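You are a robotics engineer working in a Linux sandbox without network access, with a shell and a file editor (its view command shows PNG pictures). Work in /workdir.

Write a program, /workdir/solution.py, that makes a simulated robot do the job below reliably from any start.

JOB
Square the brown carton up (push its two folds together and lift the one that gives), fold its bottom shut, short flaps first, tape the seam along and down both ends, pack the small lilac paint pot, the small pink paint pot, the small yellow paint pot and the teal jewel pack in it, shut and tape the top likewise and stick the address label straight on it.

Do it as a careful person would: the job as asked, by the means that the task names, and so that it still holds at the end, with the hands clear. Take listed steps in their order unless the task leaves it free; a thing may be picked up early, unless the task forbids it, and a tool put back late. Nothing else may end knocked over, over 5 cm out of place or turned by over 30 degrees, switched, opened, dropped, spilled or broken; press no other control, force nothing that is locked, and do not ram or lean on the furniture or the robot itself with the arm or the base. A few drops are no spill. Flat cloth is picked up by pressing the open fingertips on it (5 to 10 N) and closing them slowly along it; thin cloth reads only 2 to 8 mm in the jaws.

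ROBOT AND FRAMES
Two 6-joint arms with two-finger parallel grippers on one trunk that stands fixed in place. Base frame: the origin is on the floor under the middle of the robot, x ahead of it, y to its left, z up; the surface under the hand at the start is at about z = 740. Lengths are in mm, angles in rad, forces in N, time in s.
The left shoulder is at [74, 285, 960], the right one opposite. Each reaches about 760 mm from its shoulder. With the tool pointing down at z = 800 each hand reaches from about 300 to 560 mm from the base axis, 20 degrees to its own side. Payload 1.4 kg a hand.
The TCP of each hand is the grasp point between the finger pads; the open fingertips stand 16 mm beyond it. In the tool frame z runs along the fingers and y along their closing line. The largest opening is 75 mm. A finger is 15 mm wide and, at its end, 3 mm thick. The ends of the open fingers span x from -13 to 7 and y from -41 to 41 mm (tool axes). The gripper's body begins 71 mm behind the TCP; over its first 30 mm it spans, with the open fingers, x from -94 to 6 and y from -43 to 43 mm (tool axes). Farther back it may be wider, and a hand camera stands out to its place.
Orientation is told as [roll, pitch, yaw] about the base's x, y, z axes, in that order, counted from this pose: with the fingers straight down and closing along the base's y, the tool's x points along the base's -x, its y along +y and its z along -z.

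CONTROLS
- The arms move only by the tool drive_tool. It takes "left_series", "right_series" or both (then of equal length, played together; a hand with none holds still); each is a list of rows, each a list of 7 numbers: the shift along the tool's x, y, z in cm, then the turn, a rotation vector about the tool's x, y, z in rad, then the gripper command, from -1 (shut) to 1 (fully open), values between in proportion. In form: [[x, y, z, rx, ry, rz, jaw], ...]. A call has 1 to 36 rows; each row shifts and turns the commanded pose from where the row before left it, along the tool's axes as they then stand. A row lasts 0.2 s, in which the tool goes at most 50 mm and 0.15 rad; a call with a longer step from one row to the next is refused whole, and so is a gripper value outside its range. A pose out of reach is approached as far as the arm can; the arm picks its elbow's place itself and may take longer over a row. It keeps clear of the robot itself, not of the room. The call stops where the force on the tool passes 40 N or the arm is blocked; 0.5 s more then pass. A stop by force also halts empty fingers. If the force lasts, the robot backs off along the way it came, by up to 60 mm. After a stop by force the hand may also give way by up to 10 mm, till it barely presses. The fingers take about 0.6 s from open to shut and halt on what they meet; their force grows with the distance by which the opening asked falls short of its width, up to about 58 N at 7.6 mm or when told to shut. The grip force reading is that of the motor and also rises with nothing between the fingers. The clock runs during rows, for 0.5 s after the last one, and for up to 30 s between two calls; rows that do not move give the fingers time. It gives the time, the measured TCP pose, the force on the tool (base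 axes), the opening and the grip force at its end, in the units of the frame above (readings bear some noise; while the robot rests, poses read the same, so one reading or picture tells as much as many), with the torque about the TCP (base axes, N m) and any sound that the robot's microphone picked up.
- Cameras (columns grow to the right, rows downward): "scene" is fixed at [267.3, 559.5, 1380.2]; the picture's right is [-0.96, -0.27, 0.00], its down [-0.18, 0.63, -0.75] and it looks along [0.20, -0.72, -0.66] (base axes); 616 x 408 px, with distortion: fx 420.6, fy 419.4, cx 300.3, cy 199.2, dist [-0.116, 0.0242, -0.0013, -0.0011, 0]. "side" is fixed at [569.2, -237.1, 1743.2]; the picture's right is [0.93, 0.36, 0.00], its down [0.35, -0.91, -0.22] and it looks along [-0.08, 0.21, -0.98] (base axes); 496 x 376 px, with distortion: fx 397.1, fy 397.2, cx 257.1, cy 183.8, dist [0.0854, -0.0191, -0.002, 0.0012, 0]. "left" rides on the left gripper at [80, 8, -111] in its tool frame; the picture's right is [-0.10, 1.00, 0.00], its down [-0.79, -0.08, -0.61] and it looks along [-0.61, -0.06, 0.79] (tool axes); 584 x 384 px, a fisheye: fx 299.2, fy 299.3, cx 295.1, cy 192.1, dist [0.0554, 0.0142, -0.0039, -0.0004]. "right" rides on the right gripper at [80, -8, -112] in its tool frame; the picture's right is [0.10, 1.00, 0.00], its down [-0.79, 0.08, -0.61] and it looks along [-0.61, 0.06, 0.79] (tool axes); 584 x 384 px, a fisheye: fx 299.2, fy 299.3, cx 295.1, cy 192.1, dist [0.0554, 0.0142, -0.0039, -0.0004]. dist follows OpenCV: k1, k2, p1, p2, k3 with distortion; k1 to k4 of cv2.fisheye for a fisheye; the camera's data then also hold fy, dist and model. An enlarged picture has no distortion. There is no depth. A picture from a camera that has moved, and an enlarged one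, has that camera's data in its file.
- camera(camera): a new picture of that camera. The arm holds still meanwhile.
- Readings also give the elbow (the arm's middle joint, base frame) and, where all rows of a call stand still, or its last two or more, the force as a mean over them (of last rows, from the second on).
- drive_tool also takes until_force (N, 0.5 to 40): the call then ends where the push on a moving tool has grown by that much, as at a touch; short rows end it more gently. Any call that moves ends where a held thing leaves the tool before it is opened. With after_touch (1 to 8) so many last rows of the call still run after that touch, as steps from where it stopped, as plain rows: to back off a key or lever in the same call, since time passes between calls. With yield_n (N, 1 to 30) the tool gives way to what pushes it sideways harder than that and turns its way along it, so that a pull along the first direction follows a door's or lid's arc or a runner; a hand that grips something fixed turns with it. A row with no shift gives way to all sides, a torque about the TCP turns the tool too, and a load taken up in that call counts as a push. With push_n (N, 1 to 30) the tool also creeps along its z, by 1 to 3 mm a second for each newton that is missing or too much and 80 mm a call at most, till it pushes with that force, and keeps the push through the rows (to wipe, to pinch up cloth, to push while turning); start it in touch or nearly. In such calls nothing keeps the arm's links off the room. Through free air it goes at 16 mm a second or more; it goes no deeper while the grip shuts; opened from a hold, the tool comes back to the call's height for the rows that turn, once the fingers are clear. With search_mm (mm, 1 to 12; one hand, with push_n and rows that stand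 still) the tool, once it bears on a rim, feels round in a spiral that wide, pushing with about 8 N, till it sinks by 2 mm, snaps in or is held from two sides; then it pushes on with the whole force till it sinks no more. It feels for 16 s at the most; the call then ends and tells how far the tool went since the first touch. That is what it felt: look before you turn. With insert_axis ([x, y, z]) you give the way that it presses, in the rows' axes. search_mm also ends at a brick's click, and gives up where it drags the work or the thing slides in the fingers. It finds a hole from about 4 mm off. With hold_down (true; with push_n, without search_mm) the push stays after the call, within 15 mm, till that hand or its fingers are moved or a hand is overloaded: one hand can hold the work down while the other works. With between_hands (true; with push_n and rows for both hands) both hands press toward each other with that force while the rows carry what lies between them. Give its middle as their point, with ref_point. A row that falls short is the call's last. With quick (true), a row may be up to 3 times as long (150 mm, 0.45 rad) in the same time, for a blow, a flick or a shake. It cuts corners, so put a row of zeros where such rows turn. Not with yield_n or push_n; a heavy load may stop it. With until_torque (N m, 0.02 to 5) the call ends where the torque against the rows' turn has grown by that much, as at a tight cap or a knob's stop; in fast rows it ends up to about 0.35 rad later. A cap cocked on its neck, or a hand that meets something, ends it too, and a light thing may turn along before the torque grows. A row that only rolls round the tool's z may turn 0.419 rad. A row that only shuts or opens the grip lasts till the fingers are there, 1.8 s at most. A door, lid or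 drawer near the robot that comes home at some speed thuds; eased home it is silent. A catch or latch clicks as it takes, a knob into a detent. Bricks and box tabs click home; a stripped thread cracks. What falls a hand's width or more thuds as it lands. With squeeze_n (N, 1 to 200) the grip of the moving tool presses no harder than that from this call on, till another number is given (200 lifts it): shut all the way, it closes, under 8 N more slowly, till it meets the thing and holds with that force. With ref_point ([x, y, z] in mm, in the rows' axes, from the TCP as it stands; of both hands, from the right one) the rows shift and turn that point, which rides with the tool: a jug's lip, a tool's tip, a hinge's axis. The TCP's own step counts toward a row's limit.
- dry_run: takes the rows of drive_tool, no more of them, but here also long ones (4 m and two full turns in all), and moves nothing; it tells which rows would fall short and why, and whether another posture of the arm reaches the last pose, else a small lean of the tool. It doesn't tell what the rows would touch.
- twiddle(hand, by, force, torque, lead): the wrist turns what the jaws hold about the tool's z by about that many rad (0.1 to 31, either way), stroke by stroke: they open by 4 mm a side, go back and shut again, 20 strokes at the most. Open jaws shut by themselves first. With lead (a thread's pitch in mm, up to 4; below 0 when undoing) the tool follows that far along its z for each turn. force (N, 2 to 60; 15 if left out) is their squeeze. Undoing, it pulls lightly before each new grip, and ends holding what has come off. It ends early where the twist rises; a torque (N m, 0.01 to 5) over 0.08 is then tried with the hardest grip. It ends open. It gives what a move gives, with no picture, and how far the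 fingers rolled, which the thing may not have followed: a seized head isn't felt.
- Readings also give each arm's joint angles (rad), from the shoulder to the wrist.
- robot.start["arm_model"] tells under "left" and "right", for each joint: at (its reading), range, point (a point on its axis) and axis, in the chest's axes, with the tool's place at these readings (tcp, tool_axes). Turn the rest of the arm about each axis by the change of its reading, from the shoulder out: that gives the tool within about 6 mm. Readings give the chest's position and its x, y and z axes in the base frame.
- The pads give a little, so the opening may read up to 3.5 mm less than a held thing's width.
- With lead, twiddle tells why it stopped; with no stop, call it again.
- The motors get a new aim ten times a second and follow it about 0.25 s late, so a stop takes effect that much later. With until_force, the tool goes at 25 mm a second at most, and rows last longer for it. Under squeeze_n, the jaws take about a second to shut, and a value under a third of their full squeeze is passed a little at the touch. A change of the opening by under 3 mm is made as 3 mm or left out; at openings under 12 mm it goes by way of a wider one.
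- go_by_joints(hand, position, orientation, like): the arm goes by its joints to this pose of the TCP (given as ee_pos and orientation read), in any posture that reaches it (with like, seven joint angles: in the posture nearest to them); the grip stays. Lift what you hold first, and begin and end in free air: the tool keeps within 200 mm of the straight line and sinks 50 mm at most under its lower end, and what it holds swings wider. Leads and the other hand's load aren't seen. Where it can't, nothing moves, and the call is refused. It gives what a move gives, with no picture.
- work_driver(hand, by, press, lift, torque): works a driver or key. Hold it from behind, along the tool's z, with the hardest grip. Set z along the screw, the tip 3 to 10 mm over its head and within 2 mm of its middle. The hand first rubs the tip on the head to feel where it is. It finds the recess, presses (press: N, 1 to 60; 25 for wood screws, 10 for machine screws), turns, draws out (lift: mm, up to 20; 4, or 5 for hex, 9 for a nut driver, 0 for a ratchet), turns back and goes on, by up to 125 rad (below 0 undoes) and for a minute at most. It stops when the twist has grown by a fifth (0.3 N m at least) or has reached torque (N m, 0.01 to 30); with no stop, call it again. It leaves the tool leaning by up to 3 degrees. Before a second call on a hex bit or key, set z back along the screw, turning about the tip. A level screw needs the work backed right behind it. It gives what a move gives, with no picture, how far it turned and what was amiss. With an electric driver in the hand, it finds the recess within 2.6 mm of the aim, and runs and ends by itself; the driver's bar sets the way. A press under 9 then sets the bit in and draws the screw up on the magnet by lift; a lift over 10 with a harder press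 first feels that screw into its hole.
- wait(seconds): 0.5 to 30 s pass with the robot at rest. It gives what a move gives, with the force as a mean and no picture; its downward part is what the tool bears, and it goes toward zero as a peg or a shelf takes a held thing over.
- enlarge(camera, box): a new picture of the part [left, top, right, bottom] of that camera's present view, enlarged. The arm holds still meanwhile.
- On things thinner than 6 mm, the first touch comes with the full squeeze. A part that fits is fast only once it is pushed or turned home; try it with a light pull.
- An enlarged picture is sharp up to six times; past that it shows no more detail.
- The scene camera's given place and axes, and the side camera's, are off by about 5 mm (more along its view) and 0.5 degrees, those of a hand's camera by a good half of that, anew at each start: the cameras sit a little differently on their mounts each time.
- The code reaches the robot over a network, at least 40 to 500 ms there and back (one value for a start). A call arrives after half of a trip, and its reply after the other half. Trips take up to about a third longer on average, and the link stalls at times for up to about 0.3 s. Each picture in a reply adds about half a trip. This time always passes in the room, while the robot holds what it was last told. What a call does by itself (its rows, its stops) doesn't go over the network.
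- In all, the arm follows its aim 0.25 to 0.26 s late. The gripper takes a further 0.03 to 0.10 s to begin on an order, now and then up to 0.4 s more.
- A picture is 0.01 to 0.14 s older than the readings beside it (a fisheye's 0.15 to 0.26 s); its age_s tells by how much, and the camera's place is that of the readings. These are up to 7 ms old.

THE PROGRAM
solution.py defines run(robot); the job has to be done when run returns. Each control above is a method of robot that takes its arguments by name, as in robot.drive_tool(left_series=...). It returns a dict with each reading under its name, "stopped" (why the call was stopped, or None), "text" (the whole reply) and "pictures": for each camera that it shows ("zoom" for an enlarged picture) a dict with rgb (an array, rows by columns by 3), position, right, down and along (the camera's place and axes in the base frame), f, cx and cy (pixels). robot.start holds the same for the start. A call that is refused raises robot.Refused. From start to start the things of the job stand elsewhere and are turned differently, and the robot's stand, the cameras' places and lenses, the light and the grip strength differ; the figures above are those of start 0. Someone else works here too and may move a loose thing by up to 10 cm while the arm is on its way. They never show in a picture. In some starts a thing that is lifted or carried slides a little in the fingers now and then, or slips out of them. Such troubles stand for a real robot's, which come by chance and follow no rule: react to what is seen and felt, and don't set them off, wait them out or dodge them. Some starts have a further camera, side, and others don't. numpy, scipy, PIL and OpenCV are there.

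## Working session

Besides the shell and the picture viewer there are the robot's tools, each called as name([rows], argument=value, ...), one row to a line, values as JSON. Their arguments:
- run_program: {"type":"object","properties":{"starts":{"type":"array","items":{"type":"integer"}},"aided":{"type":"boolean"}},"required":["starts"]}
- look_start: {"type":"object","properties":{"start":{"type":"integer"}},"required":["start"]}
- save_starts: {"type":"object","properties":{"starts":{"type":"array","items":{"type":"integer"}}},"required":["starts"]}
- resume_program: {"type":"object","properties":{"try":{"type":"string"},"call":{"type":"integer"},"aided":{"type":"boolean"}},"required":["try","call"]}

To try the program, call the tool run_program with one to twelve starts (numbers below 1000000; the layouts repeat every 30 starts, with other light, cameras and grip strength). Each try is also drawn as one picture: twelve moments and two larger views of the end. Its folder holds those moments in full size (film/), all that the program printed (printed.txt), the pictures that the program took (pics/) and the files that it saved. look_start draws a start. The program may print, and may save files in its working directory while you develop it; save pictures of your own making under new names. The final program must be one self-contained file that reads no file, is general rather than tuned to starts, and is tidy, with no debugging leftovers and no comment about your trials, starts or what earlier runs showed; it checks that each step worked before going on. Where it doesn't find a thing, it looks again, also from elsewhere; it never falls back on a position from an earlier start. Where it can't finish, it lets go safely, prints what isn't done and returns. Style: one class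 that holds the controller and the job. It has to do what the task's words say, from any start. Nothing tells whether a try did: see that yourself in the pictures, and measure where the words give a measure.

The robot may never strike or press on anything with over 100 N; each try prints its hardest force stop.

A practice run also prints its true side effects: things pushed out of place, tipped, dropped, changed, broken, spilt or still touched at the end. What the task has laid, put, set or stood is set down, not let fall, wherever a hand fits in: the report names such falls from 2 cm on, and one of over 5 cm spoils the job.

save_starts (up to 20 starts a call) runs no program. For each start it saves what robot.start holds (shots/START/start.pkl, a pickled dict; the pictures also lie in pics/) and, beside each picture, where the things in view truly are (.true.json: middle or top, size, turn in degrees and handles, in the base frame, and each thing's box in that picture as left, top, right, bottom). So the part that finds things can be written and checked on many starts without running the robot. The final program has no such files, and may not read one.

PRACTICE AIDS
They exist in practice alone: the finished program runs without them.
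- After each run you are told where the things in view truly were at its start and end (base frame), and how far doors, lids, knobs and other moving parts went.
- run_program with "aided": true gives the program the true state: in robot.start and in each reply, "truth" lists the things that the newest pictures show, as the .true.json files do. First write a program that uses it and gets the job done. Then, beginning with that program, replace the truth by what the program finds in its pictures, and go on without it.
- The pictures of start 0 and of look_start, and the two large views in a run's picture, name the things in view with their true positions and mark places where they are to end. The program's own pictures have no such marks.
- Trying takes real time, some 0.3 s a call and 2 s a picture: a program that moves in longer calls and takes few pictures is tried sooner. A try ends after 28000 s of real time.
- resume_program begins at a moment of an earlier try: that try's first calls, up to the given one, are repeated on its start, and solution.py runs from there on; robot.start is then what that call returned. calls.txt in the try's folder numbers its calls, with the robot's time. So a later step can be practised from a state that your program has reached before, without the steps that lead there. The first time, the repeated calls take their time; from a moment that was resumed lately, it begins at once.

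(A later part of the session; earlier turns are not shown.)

```bash
cd /workdir; cat dev/sm.sh; cat dev/lg.sh; cat x/e2.py; cat dev/tail.py; cat src/z_run.py; cat src/m_job.py
```

```text
#!/bin/bash
# sm.sh run... : troubles and notes of runs
for r in "$@"; do echo "=== $r"; grep -E '!!|note:|inside|== saved (square|shut|turn|pack|stick)' /workdir/runs/$r/log.txt | grep -vE "note: None heard: (snap|rip|rip, snap|snap, rip)$" | sed 's/\. / /g; s/\.\]/]/g; s/\[ */[/g; s/  */ /g; s/ at call / /; s/== saved //; s/out of reach, approached as far as the arm can/OOR/' | awk '/inside/{last=$0; next} {if(last!="" && /^pack/){print last; last=""} print}' | cut -c1-${W:-170} | awk '/^(square|shut|turn|pack|stick)/{printf "%s; ", $0; n=1; next} {if(n)print ""; n=0; print} END{if(n)print ""}'; done
#!/bin/bash
# lg.sh run_start [from-line-regex] [width] : compact log
sed -n "/${2:-saved mapped}/,\$p" /workdir/runs/$1/log.txt | grep -v "^  File\|^    *[~^]\+$" | sed 's/\. / /g; s/\.\]/]/g; s/\[ */[/g; s/  */ /g; s/\.0\b//g' | cut -c1-${3:-130}
def walls_seen(s):
    c = s.places['carton']; G = turn('z', c.yaw); z = c.shape[0] - 25
    for sgn in (-1, 1):
        P = c.at + G @ vec(sgn * 114, 0, z); best = []
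        for hand in HANDS:
            for az in range(-120, 121, 15):
                for tilt in (20, 40, 60):
                    for off in (-40, -20, 0, 20, 40):
                        R = aim(az, tilt); o, A = s.mount[hand]; d = R @ A @ unit(vec(math.tan(deg(off)), -.25, 1)); w = Way(P - 250 * d - R @ o, R, OPEN)
                        sc = -sgn * d @ G[:, 0]
                        if sc > .25 and s.solve(hand, w)[1] > .1: best.append((sc, hand, w))
        for sc, hand, w in sorted(best, key=lambda b: -b[0]):
            if s.ease(hand, [w]) > 14:
                s.travel(hold=5, **{hand: w}); s.look(hand); log('wall', sgn, hand, '%.2f' % sc, s.n); s.stand_by(hand); break
def run(robot):
    s = Dev(robot); spying(s); s.verbose = False; carry_on(s)
    for n in s.fixed: s.look(n)
    if len(s.done) == 8:
        with contextlib.suppress(Exception): walls_seen(s)


# ================================================================ DEV ONLY
import pickle, re, sys, os, time, traceback
np.set_printoptions(precision=1, suppress=True, linewidth=170)
LOG = open('log.txt', 'a')
def log(*a): print(*a, file=LOG, flush=True)
class Dev(Packer):
    n = 0; T = {}; verbose = False
    def call(s, control, **k):
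        r = super().call(control, **k); s.n += 1
        s.T = dict(s.T, **{t['name']: t for t in r.get('truth', [])}); s.fresh = {t['name']: t for t in r.get('truth', [])}
        if 'left_ee_pos' in r:
            notes = [l for l in r['text'].split('\n') if l.strip() and not re.match(r'(t:|left_|right_|chest|left joints|right joints|pictures|hardest|stops so)', l)]
            if (notes or r['stopped']) and not (len(notes) == 1 and 'rip' in notes[0]): log(f'#{s.n} note:', repr(r['stopped']), *notes)
        return r
    def move(s, left=None, right=None, **k):
        st = super().move(left, right, **k)
        if s.verbose: s.report(*[h for h, w in zip(HANDS, (left, right)) if w is not None])
        return st
    def look(s, name):
        v = super().look(name); os.makedirs('views', exist_ok=True); keep(f'views/{s.n:03d}_{name}', (v, s.fresh)); return v
    def report(s, *hands):
        for h in hands:
            p, R = s.pose(h); log(f'#{s.n}', h[0], 'at', p, 'err', p - s.goal[h].p, 'rot', np.degrees(rot_vector(R @ s.goal[h].R.T)), 'F', vec(s.reply.get(h + '_mean force', s.reply[h + '_ft_force'])), 'w', s.width(h))
    def save(s, name=''):
        d = {k: v for k, v in s.__dict__.items() if k not in ('robot', 'reply', 'spy', 'move')}
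        pickle.dump(pack(d), open(f'st_{s.n}.pkl', 'wb')); log('== saved', name, 'at call', s.n, 't', s.reply['t'])
    def restore(s, run, n): s.__dict__.update(unpack(pickle.load(open(f'/workdir/runs/{run}/st_{n}.pkl', 'rb'))))
    def bl(s, *a):
        T = getattr(s, 'fresh', {}); o = ''
        for n, t in sorted(T.items(), key=lambda x: x[0].split()[::-1]):
            if 'now' in t and abs(t['now']) > 1.5 and not (n.endswith('wall') and abs(t['now'] - 90) < 3): o += ' ' + ''.join(w[0] for w in n.split()[2:]).rstrip('f') + '=%d' % t['now']
        t = T.get('brown carton inside'); c = T.get('brown carton')
        log(f'#{s.n}', *a, 'T:', o, t and (t['top'], t['yaw']), c and c.get('tilt'))
def pack(x):
    if isinstance(x, tuple) and hasattr(x, '_fields'): return ('__nt__', type(x).__name__, [pack(v) for v in x])
    if isinstance(x, dict): return {k: pack(v) for k, v in x.items()}
    if isinstance(x, (list, tuple)): return type(x)(pack(v) for v in x)
    return x
def unpack(x):
    if isinstance(x, tuple) and len(x) == 3 and isinstance(x[0], str) and x[0] == '__nt__': return globals()[x[1]](*[unpack(v) for v in x[2]])
    if isinstance(x, dict): return {k: unpack(v) for k, v in x.items()}
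    if isinstance(x, (list, tuple)): return type(x)(unpack(v) for v in x)
    return x
def keep(name, x): pickle.dump(pack(x), open(name + '.pkl', 'wb'))
def fetch(f): return unpack(pickle.load(open(f, 'rb')))
def resume(robot, run=None, n=0):
    s = Dev.__new__(Dev); s.robot = robot; s.reply = robot.start
    s.contact = dict.fromkeys(HANDS, 10 * UP); s.cargo = dict.fromkeys(HANDS); s.things = {}
    if run: s.restore(run, n); return s
    shots, s.mount, s.T, s.fixed = fetch('/workdir/runs/040_start24/shots.pkl'); s.error, s.clear = fetch('/workdir/v/err24.pkl')
    s.command, s.bias, s.load, s.n = {}, {}, dict.fromkeys(HANDS), n; s.goal = {h: Way(jaw=robot.start[h + '_width']) for h in HANDS}
    for h in HANDS:
        s.call('go_by_joints', hand=h, position=s.reply[h + '_ee_pos'], orientation=s.reply[h + '_orientation'])
    for h in HANDS: s.adopt(h)
    return s
def zoom(s, name, P, w=80):
    v = s.__dict__.setdefault('fx', {}).get(name) if name in s.fixed else None
    if v is None: v = s.fx[name] = s.look(name)
    hh, ww = v.rgb.shape[:2]; u, t = project(v, P); u = np.clip(u, w, ww - w); t = np.clip(t, w * hh / ww, hh - w * hh / ww)
    return s.call('enlarge', camera=name, box=[int(u - w), int(t - w * hh / ww), int(u + w), int(t + w * hh / ww)])['pictures']['zoom']
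def boxT(s):
    t = s.T.get('brown carton inside'); return vec(t['top']), t['yaw']
def marg(h, ways): return min(inverse(h, w[0], w[1])[1] for w in ways)
def peek(s, hand, P, d, az, tilt, roll=0):
    "hand pose whose camera has P a little above its picture centre, d away"
    R = aim(az, tilt, roll); o, A = s.mount[hand]
    return Way(vec(P) - R @ (A @ unit(vec(0, -.3, 1))) * d - R @ o, R, OPEN)
def ortho(v, o, G, x0, x1, y0, y1, z, k=.5):
    "plane z of frame (o,G); x to the right, y up; ticks every 10/50"
    im = lookup(v.rgb, project(v, grid(o + G @ vec(x0, y1, z), G[:, 0] * k, -G[:, 1] * k, (x1 - x0) / k, (y1 - y0) / k)), cv2.INTER_CUBIC).copy()
    for x in range(-(-x0 // 10) * 10, x1, 10):
        for y in range(-(-y0 // 10) * 10, y1, 10):
            cv2.circle(im, (int((x - x0) / k), int((y1 - y) / k)), 1 if x % 50 == 0 and y % 50 == 0 else 0, (255, 255, 0), -1)
        if x % 50 == 0: cv2.putText(im, str(x), (int((x - x0) / k) - 8, 10), 0, .33, (255, 255, 255))
    for y in range(-(-y0 // 50) * 50, y1, 50): cv2.putText(im, str(y), (0, int((y1 - y) / k) + 3), 0, .33, (255, 255, 255))
    return im
def show(ims, cols=2, name='a'):
    h, w = max(i.shape[0] for i in ims), max(i.shape[1] for i in ims); W = np.zeros((h * -(-len(ims) // cols), w * cols, 3), np.uint8)
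    for k, i in enumerate(ims): W[k // cols * h:k // cols * h + i.shape[0], k % cols * w:k % cols * w + i.shape[1]] = i if i.ndim == 3 else i[..., None]
    cv2.imwrite(f'/workdir/v/{name}.png', W[:, :, ::-1])
def truth_of(T, name):
    try:
        if name == 'tape gun':
            t = T['red tape gun']; return vec(t['centre']) + turn('z', t['yaw']) @ vec(141.5, -50, 0), t['yaw']
        if name == 'label': t = T['address label']; return vec(t['centre']), t['yaw'] + 90
        if name == 'blank': t = T['brown carton']; return vec(t['centre']), t['yaw'] + 180
        if name == 'carton': t = T['brown carton inside']; return vec(t['top']), t['yaw']
        t = [v for k, v in T.items() if k.endswith(name.replace(' pot', ' paint pot'))][0]; return vec(t['centre']), t['yaw']
    except Exception: return None
def brief(a):
    if isinstance(a, Place): return '(%.0f %.0f %.0f°)' % (*a.at[:2], a.yaw)
    if isinstance(a, (float, np.floating)): return '%.0f' % a
    return str(a) if isinstance(a, (str, int)) else None
def traced(name):
    f = getattr(Packer, name)
    def g(s, *a, **k):
        s.depth = getattr(s, 'depth', 0) + 1; log(f'#{s.n} t{s.reply["t"]:.0f}', '>' * s.depth, name, *filter(None, map(brief, a)))
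        try: r = f(s, *a, **k)
        finally: s.depth -= 1
        if name == 'choose_station': log('    station', brief(r[0]), 'stay' if r[0] is s.places[a[0]] else '' if r[1] is r[0] else 'via ' + brief(r[1]))
        return r
    setattr(Dev, name, g)
def _note(s, name, p):
    if p.doubt is not None and sys._getframe(1).f_code.co_name in ('locate', 'approach', 'seek', 'map_table', 'tell_apart'):
        t = truth_of(getattr(s, 'fresh', {}), name)
        log(f'#{s.n}   saw', name, brief(p), vec(p.shape).round() if len(p.shape) else '', 'm%.2f' % p.match, *(('err', (p.at - t[0])[:2], '%.1f°' % wrap(p.yaw - t[1], 180) * ('pot' not in name)) if t else ()))
        if name in ('blank', 'carton'): s.bl()
    return Packer.note(s, name, p)
Dev.note = _note
def _follow(s, plan, leg, hands=HANDS, **k):
    st = Packer.follow(s, plan, leg, hands, **k)
    if s.verbose is not None: log(f'#{s.n}   leg', leg, *[f'{h[0]} err {(s.pose(h)[0] - s.goal[h].p).round()} F {vec(s.reply[h + "_ft_force"]).round()} w{s.width(h):.0f}' for h in plan if h in hands], st or '')
    if getattr(s, 'spy', None): s.spy()
    return st
Dev.follow = _follow
for _n in ('choose_station relocate take convey seek inspect slide_blank open_blank tip_up swing_gun grasp_gun bring spread fold_shorts fold_longs fetch_gun regrip_gun lay_gun tape tape_seam flip pack put_in lower_into withdraw set_down stick_label peel return_gun close').split():
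    if hasattr(Packer, _n): traced(_n)
def attempt(s, *steps):
    for step in steps:
        name, *a = step if isinstance(step, tuple) else (step,)
        try: getattr(s, name)(*a); s.depth = 0; s.save(name)
        except Exception as e:
            log(traceback.format_exc()[-900:]); print('FAILED', name, repr(e)); return False
    return True
def started(robot):
    s = Dev(robot); s.prepare(); s.save('mapped'); return s
def _map(s, shots):
    keep('shots', (shots, s.mount, s.T, s.fixed)); Packer.map_table(s, shots)
Dev.map_table = _map
def again(robot):
    "resume from the newest state saved on this start at this moment"
    import glob
    start = re.search(r'_start(\d+)', os.getcwd()).group(1)
    for f in sorted(glob.glob(f'/workdir/runs/*_start{start}/log.txt'), reverse=True):
        for n, t in re.findall(r'== saved .* at call (\d+) t ([\d.]+)', open(f).read()):
            if -.15 < robot.start['t'] - float(t) < 6:
                s = resume(robot, f.split('/')[-2], int(n)); [s.__dict__.setdefault(k, v) for k, v in dict(gun_rest=None, held=None, label_azimuth=None, slips=0, upset=False, closed={'bottom': 0, 'top': 0}).items()]; s.depth = 0; s.packed = list(s.packed); log('resumed', f, n)
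                return s
    raise RuntimeError(f'no state at t {robot.start["t"]}')
def _persist(s, what, step, tries=3):
    def logged():
        try: step()
        except Exception as e:
            log('!! TROUBLE', what, repr(e)[:200], [(f.name, f.lineno) for f in traceback.extract_tb(e.__traceback__) if f.name not in ('g', 'logged', '<lambda>')][-6:]); raise
    if what in getattr(s, 'done', ()): return True
    if getattr(s, 'stop_after', None) in getattr(s, 'done', ()): return True
    ok = Packer.persist(s, what, logged, tries); s.depth = 0
    if ok and 'clear' not in what: s.done = [*getattr(s, 'done', ()), what]; s.save(what.split()[0] + ' ' + what.split()[-1])
    return ok
Dev.persist = _persist
def _saving(name):
    f = getattr(Dev, name)
    def g(s, *a, **k):
        r = f(s, *a, **k); d = s.depth; s.save(name); s.depth = d; return r
    setattr(Dev, name, g)
for _n in ('fold_shorts', 'fold_longs'): _saving(_n)
STEPS = ['find the things', 'square the carton up', 'shut and tape the bottom', 'turn the carton over', 'pack the goods', 'shut and tape the top', 'stick the label on', 'put the tape gun back']
def carry_on(s, first=None, last=None):
    "first, last: indices into STEPS"
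    if first is not None: s.done = STEPS[:first]
    s.stop_after = None if last is None else STEPS[last]; s.work()
def spying(s):
    def spy():
        f = [x.name for x in traceback.extract_stack()]
        if not {'take', 'relocate', 'slide_blank'} & set(f): s.call('camera', camera='side' if 'side' in s.fixed and {'tape_seam', 'put_in'} & set(f) else 'scene'); s.bl()
    s.spy = spy
def _feel(s):
    Packer.feel_gun(s); t = s.fresh.get('red tape gun'); (p, R), (g, A) = s.pose('left'), s.gun_grip
    log(f'#{s.n}   grip', g, 'turned', np.degrees(rot_vector(A @ aim(180, 0).T)), *(('centre err', (p + R @ A.T @ (vec(-141.5, 50, 769) - g) - vec(t['centre']))) if t else ()))
Dev.feel_gun = _feel
def inside(s):
    t = s.T['brown carton inside']; c, y = vec(t['top']), t['yaw']; Y = s.places['carton'].yaw
    log('   inside', *[f'{n.split()[0]} {((r[0] - c * (1, 1, 0)) @ turn("z", Y + wrap(y - Y, 180))).round()}' + (' %d°' % wrap(r[1] - y, 180)) * ('jewel' in n) for n in s.packed for r in [truth_of(s.T, n)] if r])
def _put(s, *a, f=Dev.put_in):
    f(s, *a)
    if not hasattr(s, 'out'):
        with contextlib.suppress(Exception): inside(s)
        if len(s.packed) != 2: s.save('put')
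Dev.put_in = _put
def _roll(s, *stops, **k):
    h = len(s.heard)
    try: return Packer.roll(s, *stops, **k)
    finally:
        A = turn('z', s.seam.yaw).T @ s.pose('left')[1] @ s.gun_grip[1].T
        if s.verbose is not None: log(f'#{s.n}     roll', vec(stops[-1]), 'at', s.roller_at().round(), 'lean %.0f' % math.degrees(math.atan2(-A[0, 0], -A[2, 0])), s.heard[h:].replace('heard: ', ''), true_roller(s) if tuple(stops[-1][:2]) in ((-126, -26), (-50, 12), (76, 12), (125, -35)) and s.verbose is not None else '')
def true_roller(s):
    try:
        heard = s.heard; s.call('camera', camera='scene'); s.heard = heard; T = s.fresh; end = 'top' if s.places['carton'].shape[0] < 880 else 'bottom'
        a, b = (vec(s.T[f'brown carton {w} {end} flap']['centre']) for w in ('front', 'back')); Y = s.seam.yaw + wrap(s.T['brown carton']['yaw'] + 90 * (abs(wrap(s.T['brown carton']['yaw'] - s.seam.yaw, 180)) > 45) - s.seam.yaw, 180)
        n = heading(Y + 90); g = T['red tape gun']; c, h = vec(g['centre']), vec(g['handles'][0]); m = (a + b) / 2
        return 'TRUE y %.1f z %.0f roll %.1f seamerr %.1f yaw %.1f' % ((c - m) @ n - 1.52 * (h - c) @ n, g['foot_top_z'][0] + 12 - m[2] - 1.7, (h - c) @ n, (s.seam.at - m) @ n, s.seam.yaw - Y)
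    except Exception as e: return repr(e)
Dev.roll = _roll
def _seam(s, *a, f=Dev.tape_seam):
    try: f(s, *a)
    except Trouble as e: log('!! tape pass failed:', e); raise
Dev.tape_seam = _seam
def rolling_log(s):
    "log the roller in the true carton's frame after each move of the left hand while it tapes"
    def move(left=None, right=None, **k):
        st = Dev.move(s, left, right, **k); f = [x.name for x in traceback.extract_stack()]
        if left is not None and 'tape_seam' in f and 'approach' not in f and 'travel' not in f:
            if getattr(s, 'zooming', 0): zoom(s, s.zooming, s.pose('left')[0] + s.pose('left')[1] @ s.contact['left'], 50)
            p, R = s.pose('left'); c, yaw = boxT(s); G = turn('z', s.places['carton'].yaw + wrap(yaw - s.places['carton'].yaw, 180)); top = s.places['carton'].shape[0] + 1.7
            A = G.T @ R @ s.gun_grip[1].T
            log(f'#{s.n}     roller', (p + R @ s.contact['left'] - vec(c[0], c[1], top)) @ G, 'lag', s.roller_lag(), 'lean %.0f axis' % math.degrees(math.atan2(-A[0, 0], -A[2, 0])), np.degrees(A[[0, 2], 2]), 'F', (vec(s.reply['left_ft_force']) @ G).round())
        return st
    s.move = move
def midway(robot, run, n, **places):
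    "resume at any moment from the state saved at call n, with things re-measured from the truth"
    s = resume(robot, run, n); s.depth = 0; s.verbose = False; s.slips = 0; s.upset = False; s.__dict__.setdefault('closed', {'bottom': 0, 'top': 0})
    for h in HANDS: s.goal[h] = s.goal[h]._replace(jaw=robot.start[h + '_width']); s.adopt(h, False)
    for c in s.fixed: s.look(c)
    for g in GOODS:
        t = truth_of(s.T, g)
        if t and g in s.things and norm((t[0] - s.places[g].at)[:2]) > 15: s.note(g, Place(t[0] * (1, 1, 0), t[1]))
    for name, p in places.items(): s.note(name, p)
    return s


def run(robot):
    Packer(robot).work()
    # ------------------------------------------------------------ the whole job

    def prepare(self):
        """Calibrate the arms and cameras, and find everything."""
        if self.table is None or not self.places:
            self.begin()
            shots = self.survey()
            self.swing_to(**PARK)
            self.calibrate(shots)
            self.map_table(shots)
        for name in ('blank', 'tape gun', 'label', *GOODS):
            if name not in self.places:
                self.seek(name)
        self.gun_home = self.places['tape gun']

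    def withdraw(self):
        """Stop pressing, set down what the hands hold, and take them clear."""
        self.move(**dict.fromkeys(HANDS, Way(force=STILL)), hold=2)
        if self.cargo['left'] is not None:
            self.stand_by('right')
            self.lay_gun(self.gun_rest or self.gun_home)
        if self.held:
            self.set_down()
        for h in HANDS:
            self.stand_by(h)

    def work(self):
        """Do the steps in turn; after a setback, withdraw and take the step up again where it stands."""
        steps = {'find the things': self.prepare,
                 'square the carton up': self.erect,
                 'shut and tape the bottom': lambda: self.close('bottom', self.turning(), 50),
                 'turn the carton over': self.flip,
                 'pack the goods': self.pack,
                 'shut and tape the top': lambda: self.close('top', self.labelling()),
                 'stick the label on': self.stick_label,
                 'put the tape gun back': self.return_gun}
        undone = []
        for what, step in steps.items():
            if undone and (step != self.return_gun or self.gun_rest is None) or not self.persist(what, step):
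                undone.append(what)
        self.cargo['right'] = self.cargo['right'] if self.held else None
        self.persist('take the hands clear', self.withdraw)
        print('Not done: ' + ', '.join(undone) if undone else 'The parcel is packed, taped and labelled.')

    def persist(self, what, step, tries=3):
        for _ in range(tries):
            try:
                if self.upset:
                    self.withdraw()
                self.upset = False
                step()
                return True
            except Exception as trouble:
                print(f'Trying to {what}: {trouble}')
                self.upset = True
        return False
```

```bash
cd /workdir; W=150 dev/sm.sh 100_start29 100_start40 100_start42 100_start20 100_start27 100_start28 100_start48
```

```text
=== 100_start29
#48 note: 'stopped in row 3 (right hand): the held thing left the tool; the commanded pose is now the measured one' stopped in row 3 (right hand): the
square up 181 t 363.9; 
#240 note: None left hand OOR: row 6 (row 6: the arm can't take that pose from this posture; short by 37.0 mm and 0.035 rad)
!! TROUBLE shut and tape the bottom Trouble('the carton is not to be seen') [('set_up', 1788), ('position', 1569), ('bring', 1770), ('approach', 1371)
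!! TROUBLE shut and tape the bottom Trouble('the carton is not to be seen') [('set_up', 1788), ('position', 1569), ('bring', 1770), ('approach', 1371)
!! TROUBLE shut and tape the bottom Trouble('the left hand cannot get at the carton') [('close', 2197), ('fold_longs', 1887), ('set_up', 1788), ('posi
=== 100_start40
#59 note: 'stopped in row 14 (left hand): the force on the tool passed its limit at 40 N (the readings are from after the stop); the commanded pose is
#120 note: 'stopped in row 12 (left hand): the force on the tool passed its limit at 44 N (the readings are from after the stop); the commanded pose i
#141 note: 'stopped in row 1 (left hand): the force on the tool passed its limit at 40 N (the readings are from after the stop); the commanded pose is
#160 note: 'stopped in row 4 (left hand): the force on the tool passed its limit at 40 N (the readings are from after the stop); the commanded pose is
#220 note: None right hand OOR: row 7 (row 7: the arm can't take that pose from this posture; short by 23.0 mm and 0.017 rad)
square up 226 t 428.3; 
!! TROUBLE shut and tape the bottom Trouble('the carton is not to be seen') [('close', 2197), ('fold_shorts', 1839), ('locate', 1232)]
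!! TROUBLE shut and tape the bottom Trouble('the carton is not to be seen') [('close', 2197), ('fold_shorts', 1828), ('approach', 1371), ('inspect', 1
!! TROUBLE shut and tape the bottom Trouble('the carton is not to be seen') [('close', 2197), ('fold_shorts', 1828), ('approach', 1371), ('inspect', 1
=== 100_start42
square up 242 t 493.9; shut bottom 455 t 818.8; turn over 500 t 882.3; 
!! TROUBLE pack the goods Trouble('the right hand cannot get at the yellow pot') [('pack', 2313), ('_put', 2629), ('put_in', 2288), ('relocate', 1511)
!! TROUBLE pack the goods Trouble('the right hand cannot get at the yellow pot') [('pack', 2313), ('_put', 2629), ('put_in', 2288), ('relocate', 1511)
!! TROUBLE pack the goods Trouble('the right hand cannot get at the yellow pot') [('pack', 2313), ('_put', 2629), ('put_in', 2288), ('relocate', 1511)
=== 100_start20
square up 168 t 325.7; shut bottom 369 t 631.2; turn over 395 t 676.8; 
 inside yellow [-23 -41 765] jewel [-50 38 760] -4° lilac [10 35 763] pink [23 -32 765]
pack goods 635 t 970.6; 
!! TROUBLE shut and tape the top Trouble('the long flaps do not fold') [('close', 2197), ('fold_longs', 1894)]
shut top 1078 t 1595.8; stick on 1128 t 1701.5; 
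=== 100_start27
#239 note: 'stopped in row 2 (right hand): the force on the tool passed its limit at 41 N (the readings are from after the stop); the commanded pose i
square up 273 t 492.2; 
#332 note: None left hand OOR: row 6 (row 6: joint 3, 4 at its end (1 is at the shoulder); short by 11.0 mm and 0.035 rad)
shut bottom 475 t 787.8; turn over 501 t 832.6; 
 inside jewel [-38 -32 761] -4° pink [-29 39 765] lilac [19 34 765] yellow [20 -34 766]
pack goods 759 t 1122.9; 
#818 note: None left hand OOR: row 6 (row 6: joint 3, 4 at its end (1 is at the shoulder); short by 18.0 mm and 0.07 rad)
shut top 932 t 1376.4; stick on 983 t 1478.3; 
=== 100_start28
square up 169 t 311.2; 
#227 note: None right hand OOR: row 8 (row 8: the arm would meet the robot's body; short by 16.0 mm and 0.052 rad)
#373 note: None the right forearm leant on something, up to 6 N
#374 note: None the right forearm leant on something, up to 6 N
!! tape pass failed: the tape does not take
#400 note: None the right forearm leant on something, up to 6 N
#401 note: None the right forearm leant on something, up to 5 N
!! tape pass failed: the tape does not take
!! tape pass failed: the left hand cannot get at the carton
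!! tape pass failed: the tape does not stick down the far wall
shut bottom 654 t 936.1; turn over 680 t 979.3; 
 inside lilac [-30 -46 766] jewel [-49 38 760] -8° yellow [11 46 763] pink [15 -36 763]
pack goods 945 t 1262.5; shut top 1192 t 1581.8; stick on 1243 t 1682.8; 
=== 100_start48
square up 167 t 321.2; 
#356 note: None left hand OOR: row 5 (row 5: the arm is stretched; short by 3.0 mm and 0.0 rad)
shut bottom 370 t 616.7; turn over 396 t 664.0; 
 inside yellow [-25 -37 765] pink [-26 35 765] lilac [22 36 765] jewel [36 -34 760] -4°
pack goods 668 t 970.7; 
!! tape pass failed: the tape does not take
shut top 910 t 1296.7; stick on 961 t 1398.4; 
```

```bash
cd /workdir; cat src/b_const.py src/f_plan.py src/g_goods.py
```

```text
# ---------------------------------------------------------------- hands and things

GOODS = ('lilac pot', 'pink pot', 'yellow pot', 'jewel pack')
OPEN = 75.0
FINGERTIPS = vec([7, -38.5, 15.3], [7, 38.5, 15.3])     # as a hand camera sees the open ones
TIP_CORNERS = vec([(x, y, 16) for x in (-4, 7) for y in (-2.5, 2.5)])
CHEST = block(np.zeros(3), np.eye(3), (-200, -440, 780), (168, 440, 865))
SHOULDER = {h: block(BASE[h], np.eye(3), (-52, -52, -100), (52, 52, 70)) for h in HANDS}
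PARK = {h: Way(vec(215, 385 * SIDE[h], 1020), aim(0, 12)) for h in HANDS}
SURVEY = {
    'left': [[.43, .52, 1.35, .71, 2.29, -.28], [.65, -.37, 2.29, .6, 2.1, -1.39],
             [.18, .41, 2.66, -1.34, 1.64, -1.84], [-.17, -.12, 1.73, 1.08, 1.18, .99],
             [.74, -.3, 2.6, .19, 2.13, 1.3], [-.15, .57, 2.24, -.96, .66, 1.5],
             [-.41, -.43, 2.53, .67, .66, -.94], [-.28, .81, 1.29, .96, .31, -.84]],
    'right': [[-.17, .23, 2.06, .7, .53, .36], [.07, .01, 2.75, -.88, .53, 1.69],
              [.59, -.4, 2.08, .74, 1.48, 1.54], [0, 1, .95, 1.09, .37, .18],
              [-.43, -.14, 2.86, -.68, .49, -1.89], [.83, -.01, 2.78, -.66, 2.13, -1.55],
              [-.12, -.2, 1.81, 1.11, 1.12, -1.8], [.4, .47, 1.1, .95, 1.68, -.52]]}
# Spread of the errors: shift and turn of a fixed camera or an arm's base; for an arm also its
# joint offsets and the shift and turn of its camera.
HAND_SPREAD = vec([6] * 3 + [.008, .008, .002] + [.015] * 3 + [.04] * 3 + [3] * 3 + [.005] * 3)
FIXED_SPREAD = vec([7] * 3 + [.009] * 3)


WORK = vec(400, 20)                                     # where both arms work best
PACKING = vec(380, -40)                                 # where the right hand gets upright into the carton
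STILL = np.zeros(3)
NOTHING = np.zeros((0, 4))
SLACK = 8                                               # by which the blank slides up to the left fingertip
AMPLE = 14                                              # mm of room that are enough for any move


def tip_at(point, R, force=STILL, jaw=0):
    return Way(vec(point) - 16 * R[:, 2], R, jaw, vec(force))


def touch(point, R, toward, force=STILL, jaw=0):
    """The way whose fingertip bears on a face at the point, coming at it along toward."""
    weight = np.exp(TIP_CORNERS @ (toward @ R) / 1.5)
    return Way(vec(point) - R @ (weight @ TIP_CORNERS / weight.sum()), R, jaw, vec(force))


def shifted(way, shift, **changes):
    return way._replace(p=way.p + shift, **changes)


def carried(place, ways):
    """Ways given in a thing's frame, in the base frame."""
    G = turn('z', place.yaw)
    return [way._replace(p=place.at + G @ way.p, R=G @ way.R, force=G @ way.force) for way in ways]


def towed(way, start, end, drag=0):
    """Ways that take a hand along with a thing from one place to another, in the frame of the first."""
    shift, swing = (end.at - start.at) @ turn('z', start.yaw), end.yaw - start.yaw
    ways = [carried(Place(shift * share, swing * share), [way])[0] for share in np.linspace(0, 1, 5)]
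    return [w._replace(force=w.force + drag * unit(ways[-1].p - way.p + 1e-6)) for w in ways]


def hinged(inward, angle):
    """For a flap folded inward by an angle: the direction from its hinge to its edge, and that of folding on."""
    sin, cos = math.sin(deg(angle)), math.cos(deg(angle))
    return inward * sin + UP * cos, inward * cos - UP * sin


def beside(R, out):
    """Whether a shut hand with its fingertip on a wall keeps clear of that wall."""
    spheres = gripper(0)
    points = (spheres[:, :3] - 16 * UP) @ R.T
    return (points @ out - spheres[:, 3] + 7 > .12 * norm(points)).all()


class Trouble(Exception):
    """A step cannot be done."""


    # ------------------------------------------------------------ planning
    # A recipe gives, for a hand and a style, some legs: lists of ways in the frame of the thing worked on.
    # A task holds a recipe and the styles to choose from for each hand that takes part.

    def styled(self, hand, place, recipe, styles, ignore, floor=-math.inf):
        """The legs of the first style that leaves a hand ample room, or else of the best, and that room."""
        best = None
        for style in styles:
            legs = [carried(place, leg) for leg in recipe(hand, *style)]
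            value = self.ease(hand, sum(legs, []), ignore, floor)
            if value > floor:
                best, floor = legs, value
            if floor >= AMPLE:
                break
        return best, floor

    def rehearse(self, name, place, tasks, ignore=(), floor=-math.inf):
        """The least room that some tasks leave with the thing at that place, and the spheres that the arms pass."""
        least, passed = math.inf, [NOTHING]
        for task in tasks:
            for h, (recipe, styles) in task.items():
                legs, value = self.styled(h, place, recipe, styles, (name, 'table', *HANDS, *ignore), floor)
                if legs is None:
                    return floor, None
                least = min(least, value)
                passed += [self.spheres(h, self.solve(h, way)[0], way) for way in sum(legs, [])]
        return least, np.vstack(passed)

    @staticmethod
    def on_the_way(name, start, end, sweep, count=5):
        """The blocks of a thing at some places between two; at the last it also sweeps so far ahead."""
        change = np.r_[(end.at - start.at)[:2], end.yaw - start.yaw, np.zeros(len(start.shape))]
        way = [blocks_of(name, nudged(start, change * share)) for share in np.linspace(0, 1, count + int(abs(change[2]) / 25))]
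        return way[:-1] + [way[-1] + blocks_of(name, end._replace(at=end.at + sweep * heading(end.yaw))) * (sweep > 0)]

    def in_the_way(self, passed, blocks):
        """Those of the goods that stand in the way of some spheres and blocks, the nearest first."""
        names = [name for name in GOODS if name in self.things and
                 min(room(passed, self.things[name]).min(), room(shell(self.things[name]), blocks).min(initial=99)) < 10]
        return sorted(names, key=lambda name: norm(self.middle(name) - BASE['right']))

    def footing(self, place, feet):
        """How far the points on which a thing has to rest lie inside the table's edges."""
        return self.inset(place.at + feet @ turn('z', place.yaw).T).min()

    def passage(self, name, end, fixtures, feet):
        """The room that a thing has on its way to a place, and its first stop: that place, or one clear of an obstacle."""
        def room_between(a, b):
            first, *rest = (room(np.c_[at + own[:, :3] @ turn('z', yaw).T, own[:, 3]], fixtures)
                            for at, yaw in zip(np.linspace(a.at, b.at, 14), np.linspace(a.yaw, b.yaw, 14)))
            return AMPLE + 2 * (np.min(rest, 0) - np.minimum(first, 14)).min()

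        now = self.places[name]
        own = shell(blocks_of(name, now._replace(at=STILL, yaw=0)), 8)
        best = room_between(now, end), end
        for shift, yaw in itertools.product(np.vstack([(0, 0), ring(45, count=8), ring(85, count=8)]), (end.yaw, now.yaw)):
            stop = now._replace(at=now.at + vec(*shift, 0), yaw=yaw)
            if best[0] < AMPLE - 6 and self.footing(stop, feet) > -10 and room_between(now, stop) > AMPLE - 2:
                best = max(best, (min(AMPLE, room_between(stop, end)) - 4, stop), key=lambda way: way[0])
        return best

    def choose_station(self, name, ideal, swings, tasks, feet, sweep, bonus, reach=150):
        """A place near the ideal one at which a thing stands firm and the tasks can be done, and the first stop on the way."""
        now = self.places[name]
        fixtures = [CHEST] + [b for other, blocks in self.things.items() if other not in (name, *GOODS) for b in blocks]
        steps = np.arange(-reach, reach + 1, 25)
        wishes = [(math.hypot(x, y, 3 * swing), now._replace(at=ideal.at + vec(x, y, 0), yaw=ideal.yaw + swing))
                  for x, y, swing in itertools.product(steps, steps, swings) if math.hypot(x, y) <= reach]
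        if min(swings) - 8 < now.yaw - ideal.yaw < max(swings) + 8:
            wishes.append((math.hypot(norm(now.at - ideal.at), 3 * (now.yaw - ideal.yaw)) - bonus, now))
        best, least = None, 600
        for cost, place in sorted(wishes, key=lambda wish: wish[0]):
            floor = AMPLE - (least - cost) / 15
            value = min(AMPLE, self.footing(place, feet))
            if value > floor:
                way = self.on_the_way(name, now, place, sweep)
                value = min(value, room(shell(way[-1]), fixtures).min() + 5)
            if value > floor:
                left, passed = self.rehearse(name, place, tasks, GOODS, floor)
                value = min(value, left)
            if value > floor:
                left, stop = self.passage(name, place, fixtures, feet)
                cost += 15 * (AMPLE - min(value, left)) + 50 * len(self.in_the_way(passed, sum(way, [])))
                if cost < least:
                    best, least = (place, stop), cost
        if best is None:
            raise Trouble(f'there is no room on the table to work on the {name}')
        return best

    def approach(self, name, task, ignore=()):
        """Take the hands to the start of a task and look again from there; returns each hand's legs."""
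        for _ in range(4):
            place, plan = self.places[name], {}
            for h, (recipe, choice) in task.items():
                plan[h], value = self.styled(h, place, recipe, choice, (name, 'table', *HANDS, *ignore))
                if value < -15:
                    raise Trouble(f'the {h} hand cannot get at the {name}')
            for h in HANDS:
                if h not in task and self.cargo[h] is None:
                    self.stand_by(h)
            self.travel(hold=4, **{h: legs[0][0] for h, legs in plan.items()})
            now = self.track(self.pictures_of(self.middle(name)), name)
            if now is None:
                now = self.inspect(name, [h for h in HANDS if self.cargo[h] is None])
                if norm(now.at - place.at) < 8 and abs(now.yaw - place.yaw) < 4:
                    self.travel(**{h: legs[0][0] for h, legs in plan.items()})
            self.note(name, now)
            if norm(now.at - place.at) < 8 and abs(now.yaw - place.yaw) < 4:
                return self.moved_along(plan, place, now)
        raise Trouble(f'the {name} does not stay put')

    @staticmethod
    def moved_along(plan, old, new):
        change = Place(new.at - turn('z', new.yaw - old.yaw) @ old.at, new.yaw - old.yaw)
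        return {h: [carried(change, leg) for leg in legs] for h, legs in plan.items()}

    def follow(self, plan, leg, hands=HANDS, **options):
        """Play one leg of a plan."""
        return self.move(**{h: legs[leg] for h, legs in plan.items() if h in hands}, **options)

    # ------------------------------------------------------------ the goods

    @staticmethod
    def grasping(hand, name, azimuth, tilt, sideways=0):
        R = lean(azimuth, sideways, tilt)
        way = Way(UP * 773, R, 64, STILL)
        if name == 'jewel pack':
            skew = wrap(azimuth, 180)
            way = Way(UP * (758 + abs(sideways) / 2) - 9 * heading(azimuth - skew), R, min(66 + abs(skew) / 2, OPEN), STILL)
        above = shifted(way, UP * 55 - R[:, 2] * 15)
        return [above], [shifted(way, UP * 30)], [way], [shifted(way, UP * 22, jaw=0)]

    def grasps(self, name, place):
        """The styles in which to take a thing, the most upright first."""
        ahead = bearing(place.at - BASE['right']) - place.yaw
        if name == 'jewel pack':
            square = ahead - wrap(ahead, 180)
            styles = itertools.product([square + d for d in (0, 15, -15, 30, -30)] + [square + 180], range(-24, 61, 8), (0, 12, -12))
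            cost = lambda azimuth, tilt, sideways: max(tilt, -2 * tilt) + 1.5 * abs(wrap(azimuth, 180)) + 1.5 * abs(sideways)
        else:
            styles = itertools.product([ahead + d for d in range(-75, 76, 15)], range(-18, 65, 6), (0, 15, -15))
            cost = lambda azimuth, tilt, sideways: max(tilt, -2 * tilt) + .15 * abs(azimuth - ahead) + 5 * abs(sideways)
        return [(name, *style) for style in sorted(styles, key=lambda style: cost(*style))]

    def take(self, name, depth=0):
        """Pick up one of the goods."""
        for _ in range(4):
            self.stand_by('left')
            self.watch('right', self.middle(name), 230)
            place = self.locate(name, ['right'])
            task = {'right': (self.grasping, self.grasps(name, place))}
            if depth < 2:
                self.clear_for(name, task, depth + 1)
            plan = self.approach(name, task)
            self.follow(plan, 1, step=15)
            self.settle('right')
            self.follow(plan, 2, step=8)
            self.settle('right', tries=1)
            self.relieve('right')
            self.grip('right', 0, squeeze_n=14)
            place, (p, R) = self.places[name], self.pose('right')
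            if 36 < self.width('right') < 52:
                if name == 'jewel pack':
                    place = place._replace(yaw=place.yaw + wrap(bearing(R[:, 1]) - 90 - place.yaw, 180))
                place = place._replace(at=place.at - R[:, 1] * (1, 1, 0) * ((self.middle(name) - p) @ R[:, 1]))
                self.hold = hold_of(name, place, (p, R))
                self.held, self.cargo['right'] = (name, R.T @ turn('z', place.yaw)), self.hold[1]
                self.things.pop(name)
                self.follow(plan, 3, step=8, hold=2)
                if self.holds(name):
                    return
            else:
                self.grip('right', plan['right'][0][0].jaw)
                self.follow(plan, 0, step=15)
        raise Trouble(f'the {name} does not come up')

    def relieve(self, hand):
        """Let a hand that has met the table early stop pressing on it, so that its fingers can move."""
        short = self.pose(hand)[0][2] - self.goal[hand].p[2]
        if short > 3:
            self.move(**{hand: shifted(self.goal[hand], (short + 1) * UP)}, hold=1)

    def holds(self, name):
        """Whether the right hand still has it; if not, it is taken to lie under the hand."""
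        if self.width('right') > 30:
            return True
        self.held = self.cargo['right'] = None
        self.move(right=shifted(self.goal['right'], UP * 50, jaw=OPEN))
        self.note(name, self.places[name]._replace(at=self.goal['right'].p * (1, 1, 0)))
        return False

    def let_go(self):
        self.grip('right', 56)
        self.held = self.cargo['right'] = None

    def free_spots(self, name, passed, blocks, toward):
        """Places for one of the goods, out of the way of some spheres and blocks, each after its cost."""
        spots = MAP[::5, ::5].reshape(-1, 3)
        reach = norm((spots - BASE['right'])[:, :2])
        spots = spots[(self.inset(spots) > 42) & (reach > 200) & (reach < 620)]
        probes = np.c_[spots + UP * 760, np.full(len(spots), 42 if name == 'jewel pack' else 24)]
        others = [CHEST] + [b for other, parts in self.things.items() if other != name for b in parts]
        gap = np.min([clearance(probes, b) for b in others + blocks], 0)
        low = passed[passed[:, 2] - passed[:, 3] < 800]
        if len(low):
            gap = np.minimum(gap, (spatial.distance.cdist(probes[:, :2], low[:, :2]) - low[:, 3]).min(1) - probes[:, 3])
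        reach = norm((spots - BASE['right'])[:, :2])
        cost = (4 * np.maximum(55 - gap, 0) + 2 * np.maximum(reach - 440, 0) + 2 * np.maximum(290 - reach, 0)
                + 3 * np.maximum(270 - norm(spots - vec(*WORK, 0)), 0) + .2 * norm(spots - toward))
        return [(cost[k], spots[k]) for k in np.argsort(cost) if gap[k] > 15][:60]

    def setting(self, name, passed, blocks):
        """The legs by which the right hand sets what it holds down at the best free spot."""
        old, R, best, least = self.places[name].at, self.pose('right')[1], None, math.inf
        for (cost, spot), swing in itertools.product(self.free_spots(name, passed, blocks, old) + [(900, old)], (0, 30, -30, 60, -60)):
            G = turn('z', bearing(spot - BASE['right']) - bearing(old - BASE['right']) + swing) @ R
            way = Way(spot + UP * TABLE - G @ self.hold[0], G, 0, STILL, NOTHING)
            ways = shifted(way, UP * 55), shifted(way, UP * 14), shifted(way, UP * 1.5), shifted(way, UP * 50, jaw=56)
            floor = AMPLE - (least - cost) / 20
            with self.reserving(blocks):
                value = min(AMPLE, self.ease('right', [ways[0], ways[1]._replace(jaw=56), ways[3]], ('table', *HANDS), floor))
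            if value > floor:
                best, least = [[way] for way in ways], cost + 20 * (AMPLE - value)
        return best

    def set_down(self, passed=NOTHING, blocks=()):
        """Set what the right hand holds down at a free spot; False if it is lost on the way."""
        name, axes = self.held
        plan = {'right': self.setting(name, passed, list(blocks))}
        if not self.convey(name, plan['right'][0][0]):
            return False
        self.follow(plan, 1, step=12)
        self.settle('right', tries=1)
        self.follow(plan, 2, step=5)
        p, R = self.pose('right')
        self.let_go()
        self.note(name, Place((p + R @ self.hold[0]) * (1, 1, 0), bearing(R @ axes[:, 0])))
        self.follow(plan, 3, step=15)
        return True

    def relocate(self, name, passed, blocks, depth=0):
        """Set one of the goods down elsewhere, within easy reach."""
        for _ in range(3):
            self.take(name, depth)
            if self.set_down(passed, blocks):
                return
        raise Trouble(f'the {name} keeps slipping')

    def convey(self, name, way):
        """Carry what the right hand holds to a pose; False if it is lost on the way."""
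        inward = unit((BASE['right'] - self.goal['right'].p) * (1, 1, 0))
        lifts = [shifted(self.goal['right'], UP * 35 + inward * back) for back in (0, 15, 30, -15)]
        self.move(right=max(lifts, key=lambda lift: min(5, self.ease('right', [lift], ['table']))), step=12)
        for via in self.route('right', way):
            for _ in range(3):
                if not self.holds(name):
                    return False
                if not self.move(right=via, step=30, by_joints=True):
                    break
        return self.holds(name)

    @contextlib.contextmanager
    def reserving(self, blocks):
        self.things['reserved'] = blocks
        try:
            yield
        finally:
            del self.things['reserved']

    def access(self, name, tilt=90):
        """The room that there is to take one of the goods with the hand tilted by no more than so much."""
        styles = [style for style in self.grasps(name, self.places[name]) if style[2] <= tilt]
        return self.rehearse(name, self.places[name], [{'right': (self.grasping, styles)}], (*GOODS, 'blank'))[0]

    def gather(self):
        """While the blank lies flat, move those of the goods that would be hard to get at beside the standing carton."""
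        places = self.usual(PACKING + (0, 1.6 * self.table.yaw), 50 - self.table.yaw / 2), self.usual(WORK + (25, 0), 25)
        blocks = [block(place.at, turn('z', place.yaw), (-120, -85, TABLE), (120, 85, 920)) for place in places]
        for name in sorted(GOODS, key=lambda name: norm(self.middle(name) - BASE['right'])):
            with self.reserving(blocks):
                later = self.access(name)
            if later < min(self.access(name) - 3, 9) or name in self.in_the_way(NOTHING, blocks):
                self.relocate(name, NOTHING, blocks)

    def make_room(self, passed, blocks, depth=0, spare=None):
        for name in self.in_the_way(passed, blocks):
            if name != spare:
                self.relocate(name, passed, blocks, depth)

    def clear_for(self, name, task, depth=0):
        if self.rehearse(name, self.places[name], [task])[0] < 3:
            self.make_room(self.rehearse(name, self.places[name], [task], GOODS)[1], [], depth, spare=name)

    def position(self, name, mover, ideal, swings, tasks, feet, sweep=0):
        """Clear a place at which some tasks can be done, and have the mover bring a thing there."""
        for bonus in (70, 100, 130, 160, 200, 250, 300, 300):
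            station, stop = self.choose_station(name, ideal, swings, tasks, feet, sweep, bonus)
            way = self.on_the_way(name, self.places[name], stop, 0, 9) + self.on_the_way(name, stop, station, sweep, 9)
            self.make_room(self.rehearse(name, station, tasks, GOODS)[1], sum(way, []))
            if station is self.places[name]:
                return
            mover(stop)
```

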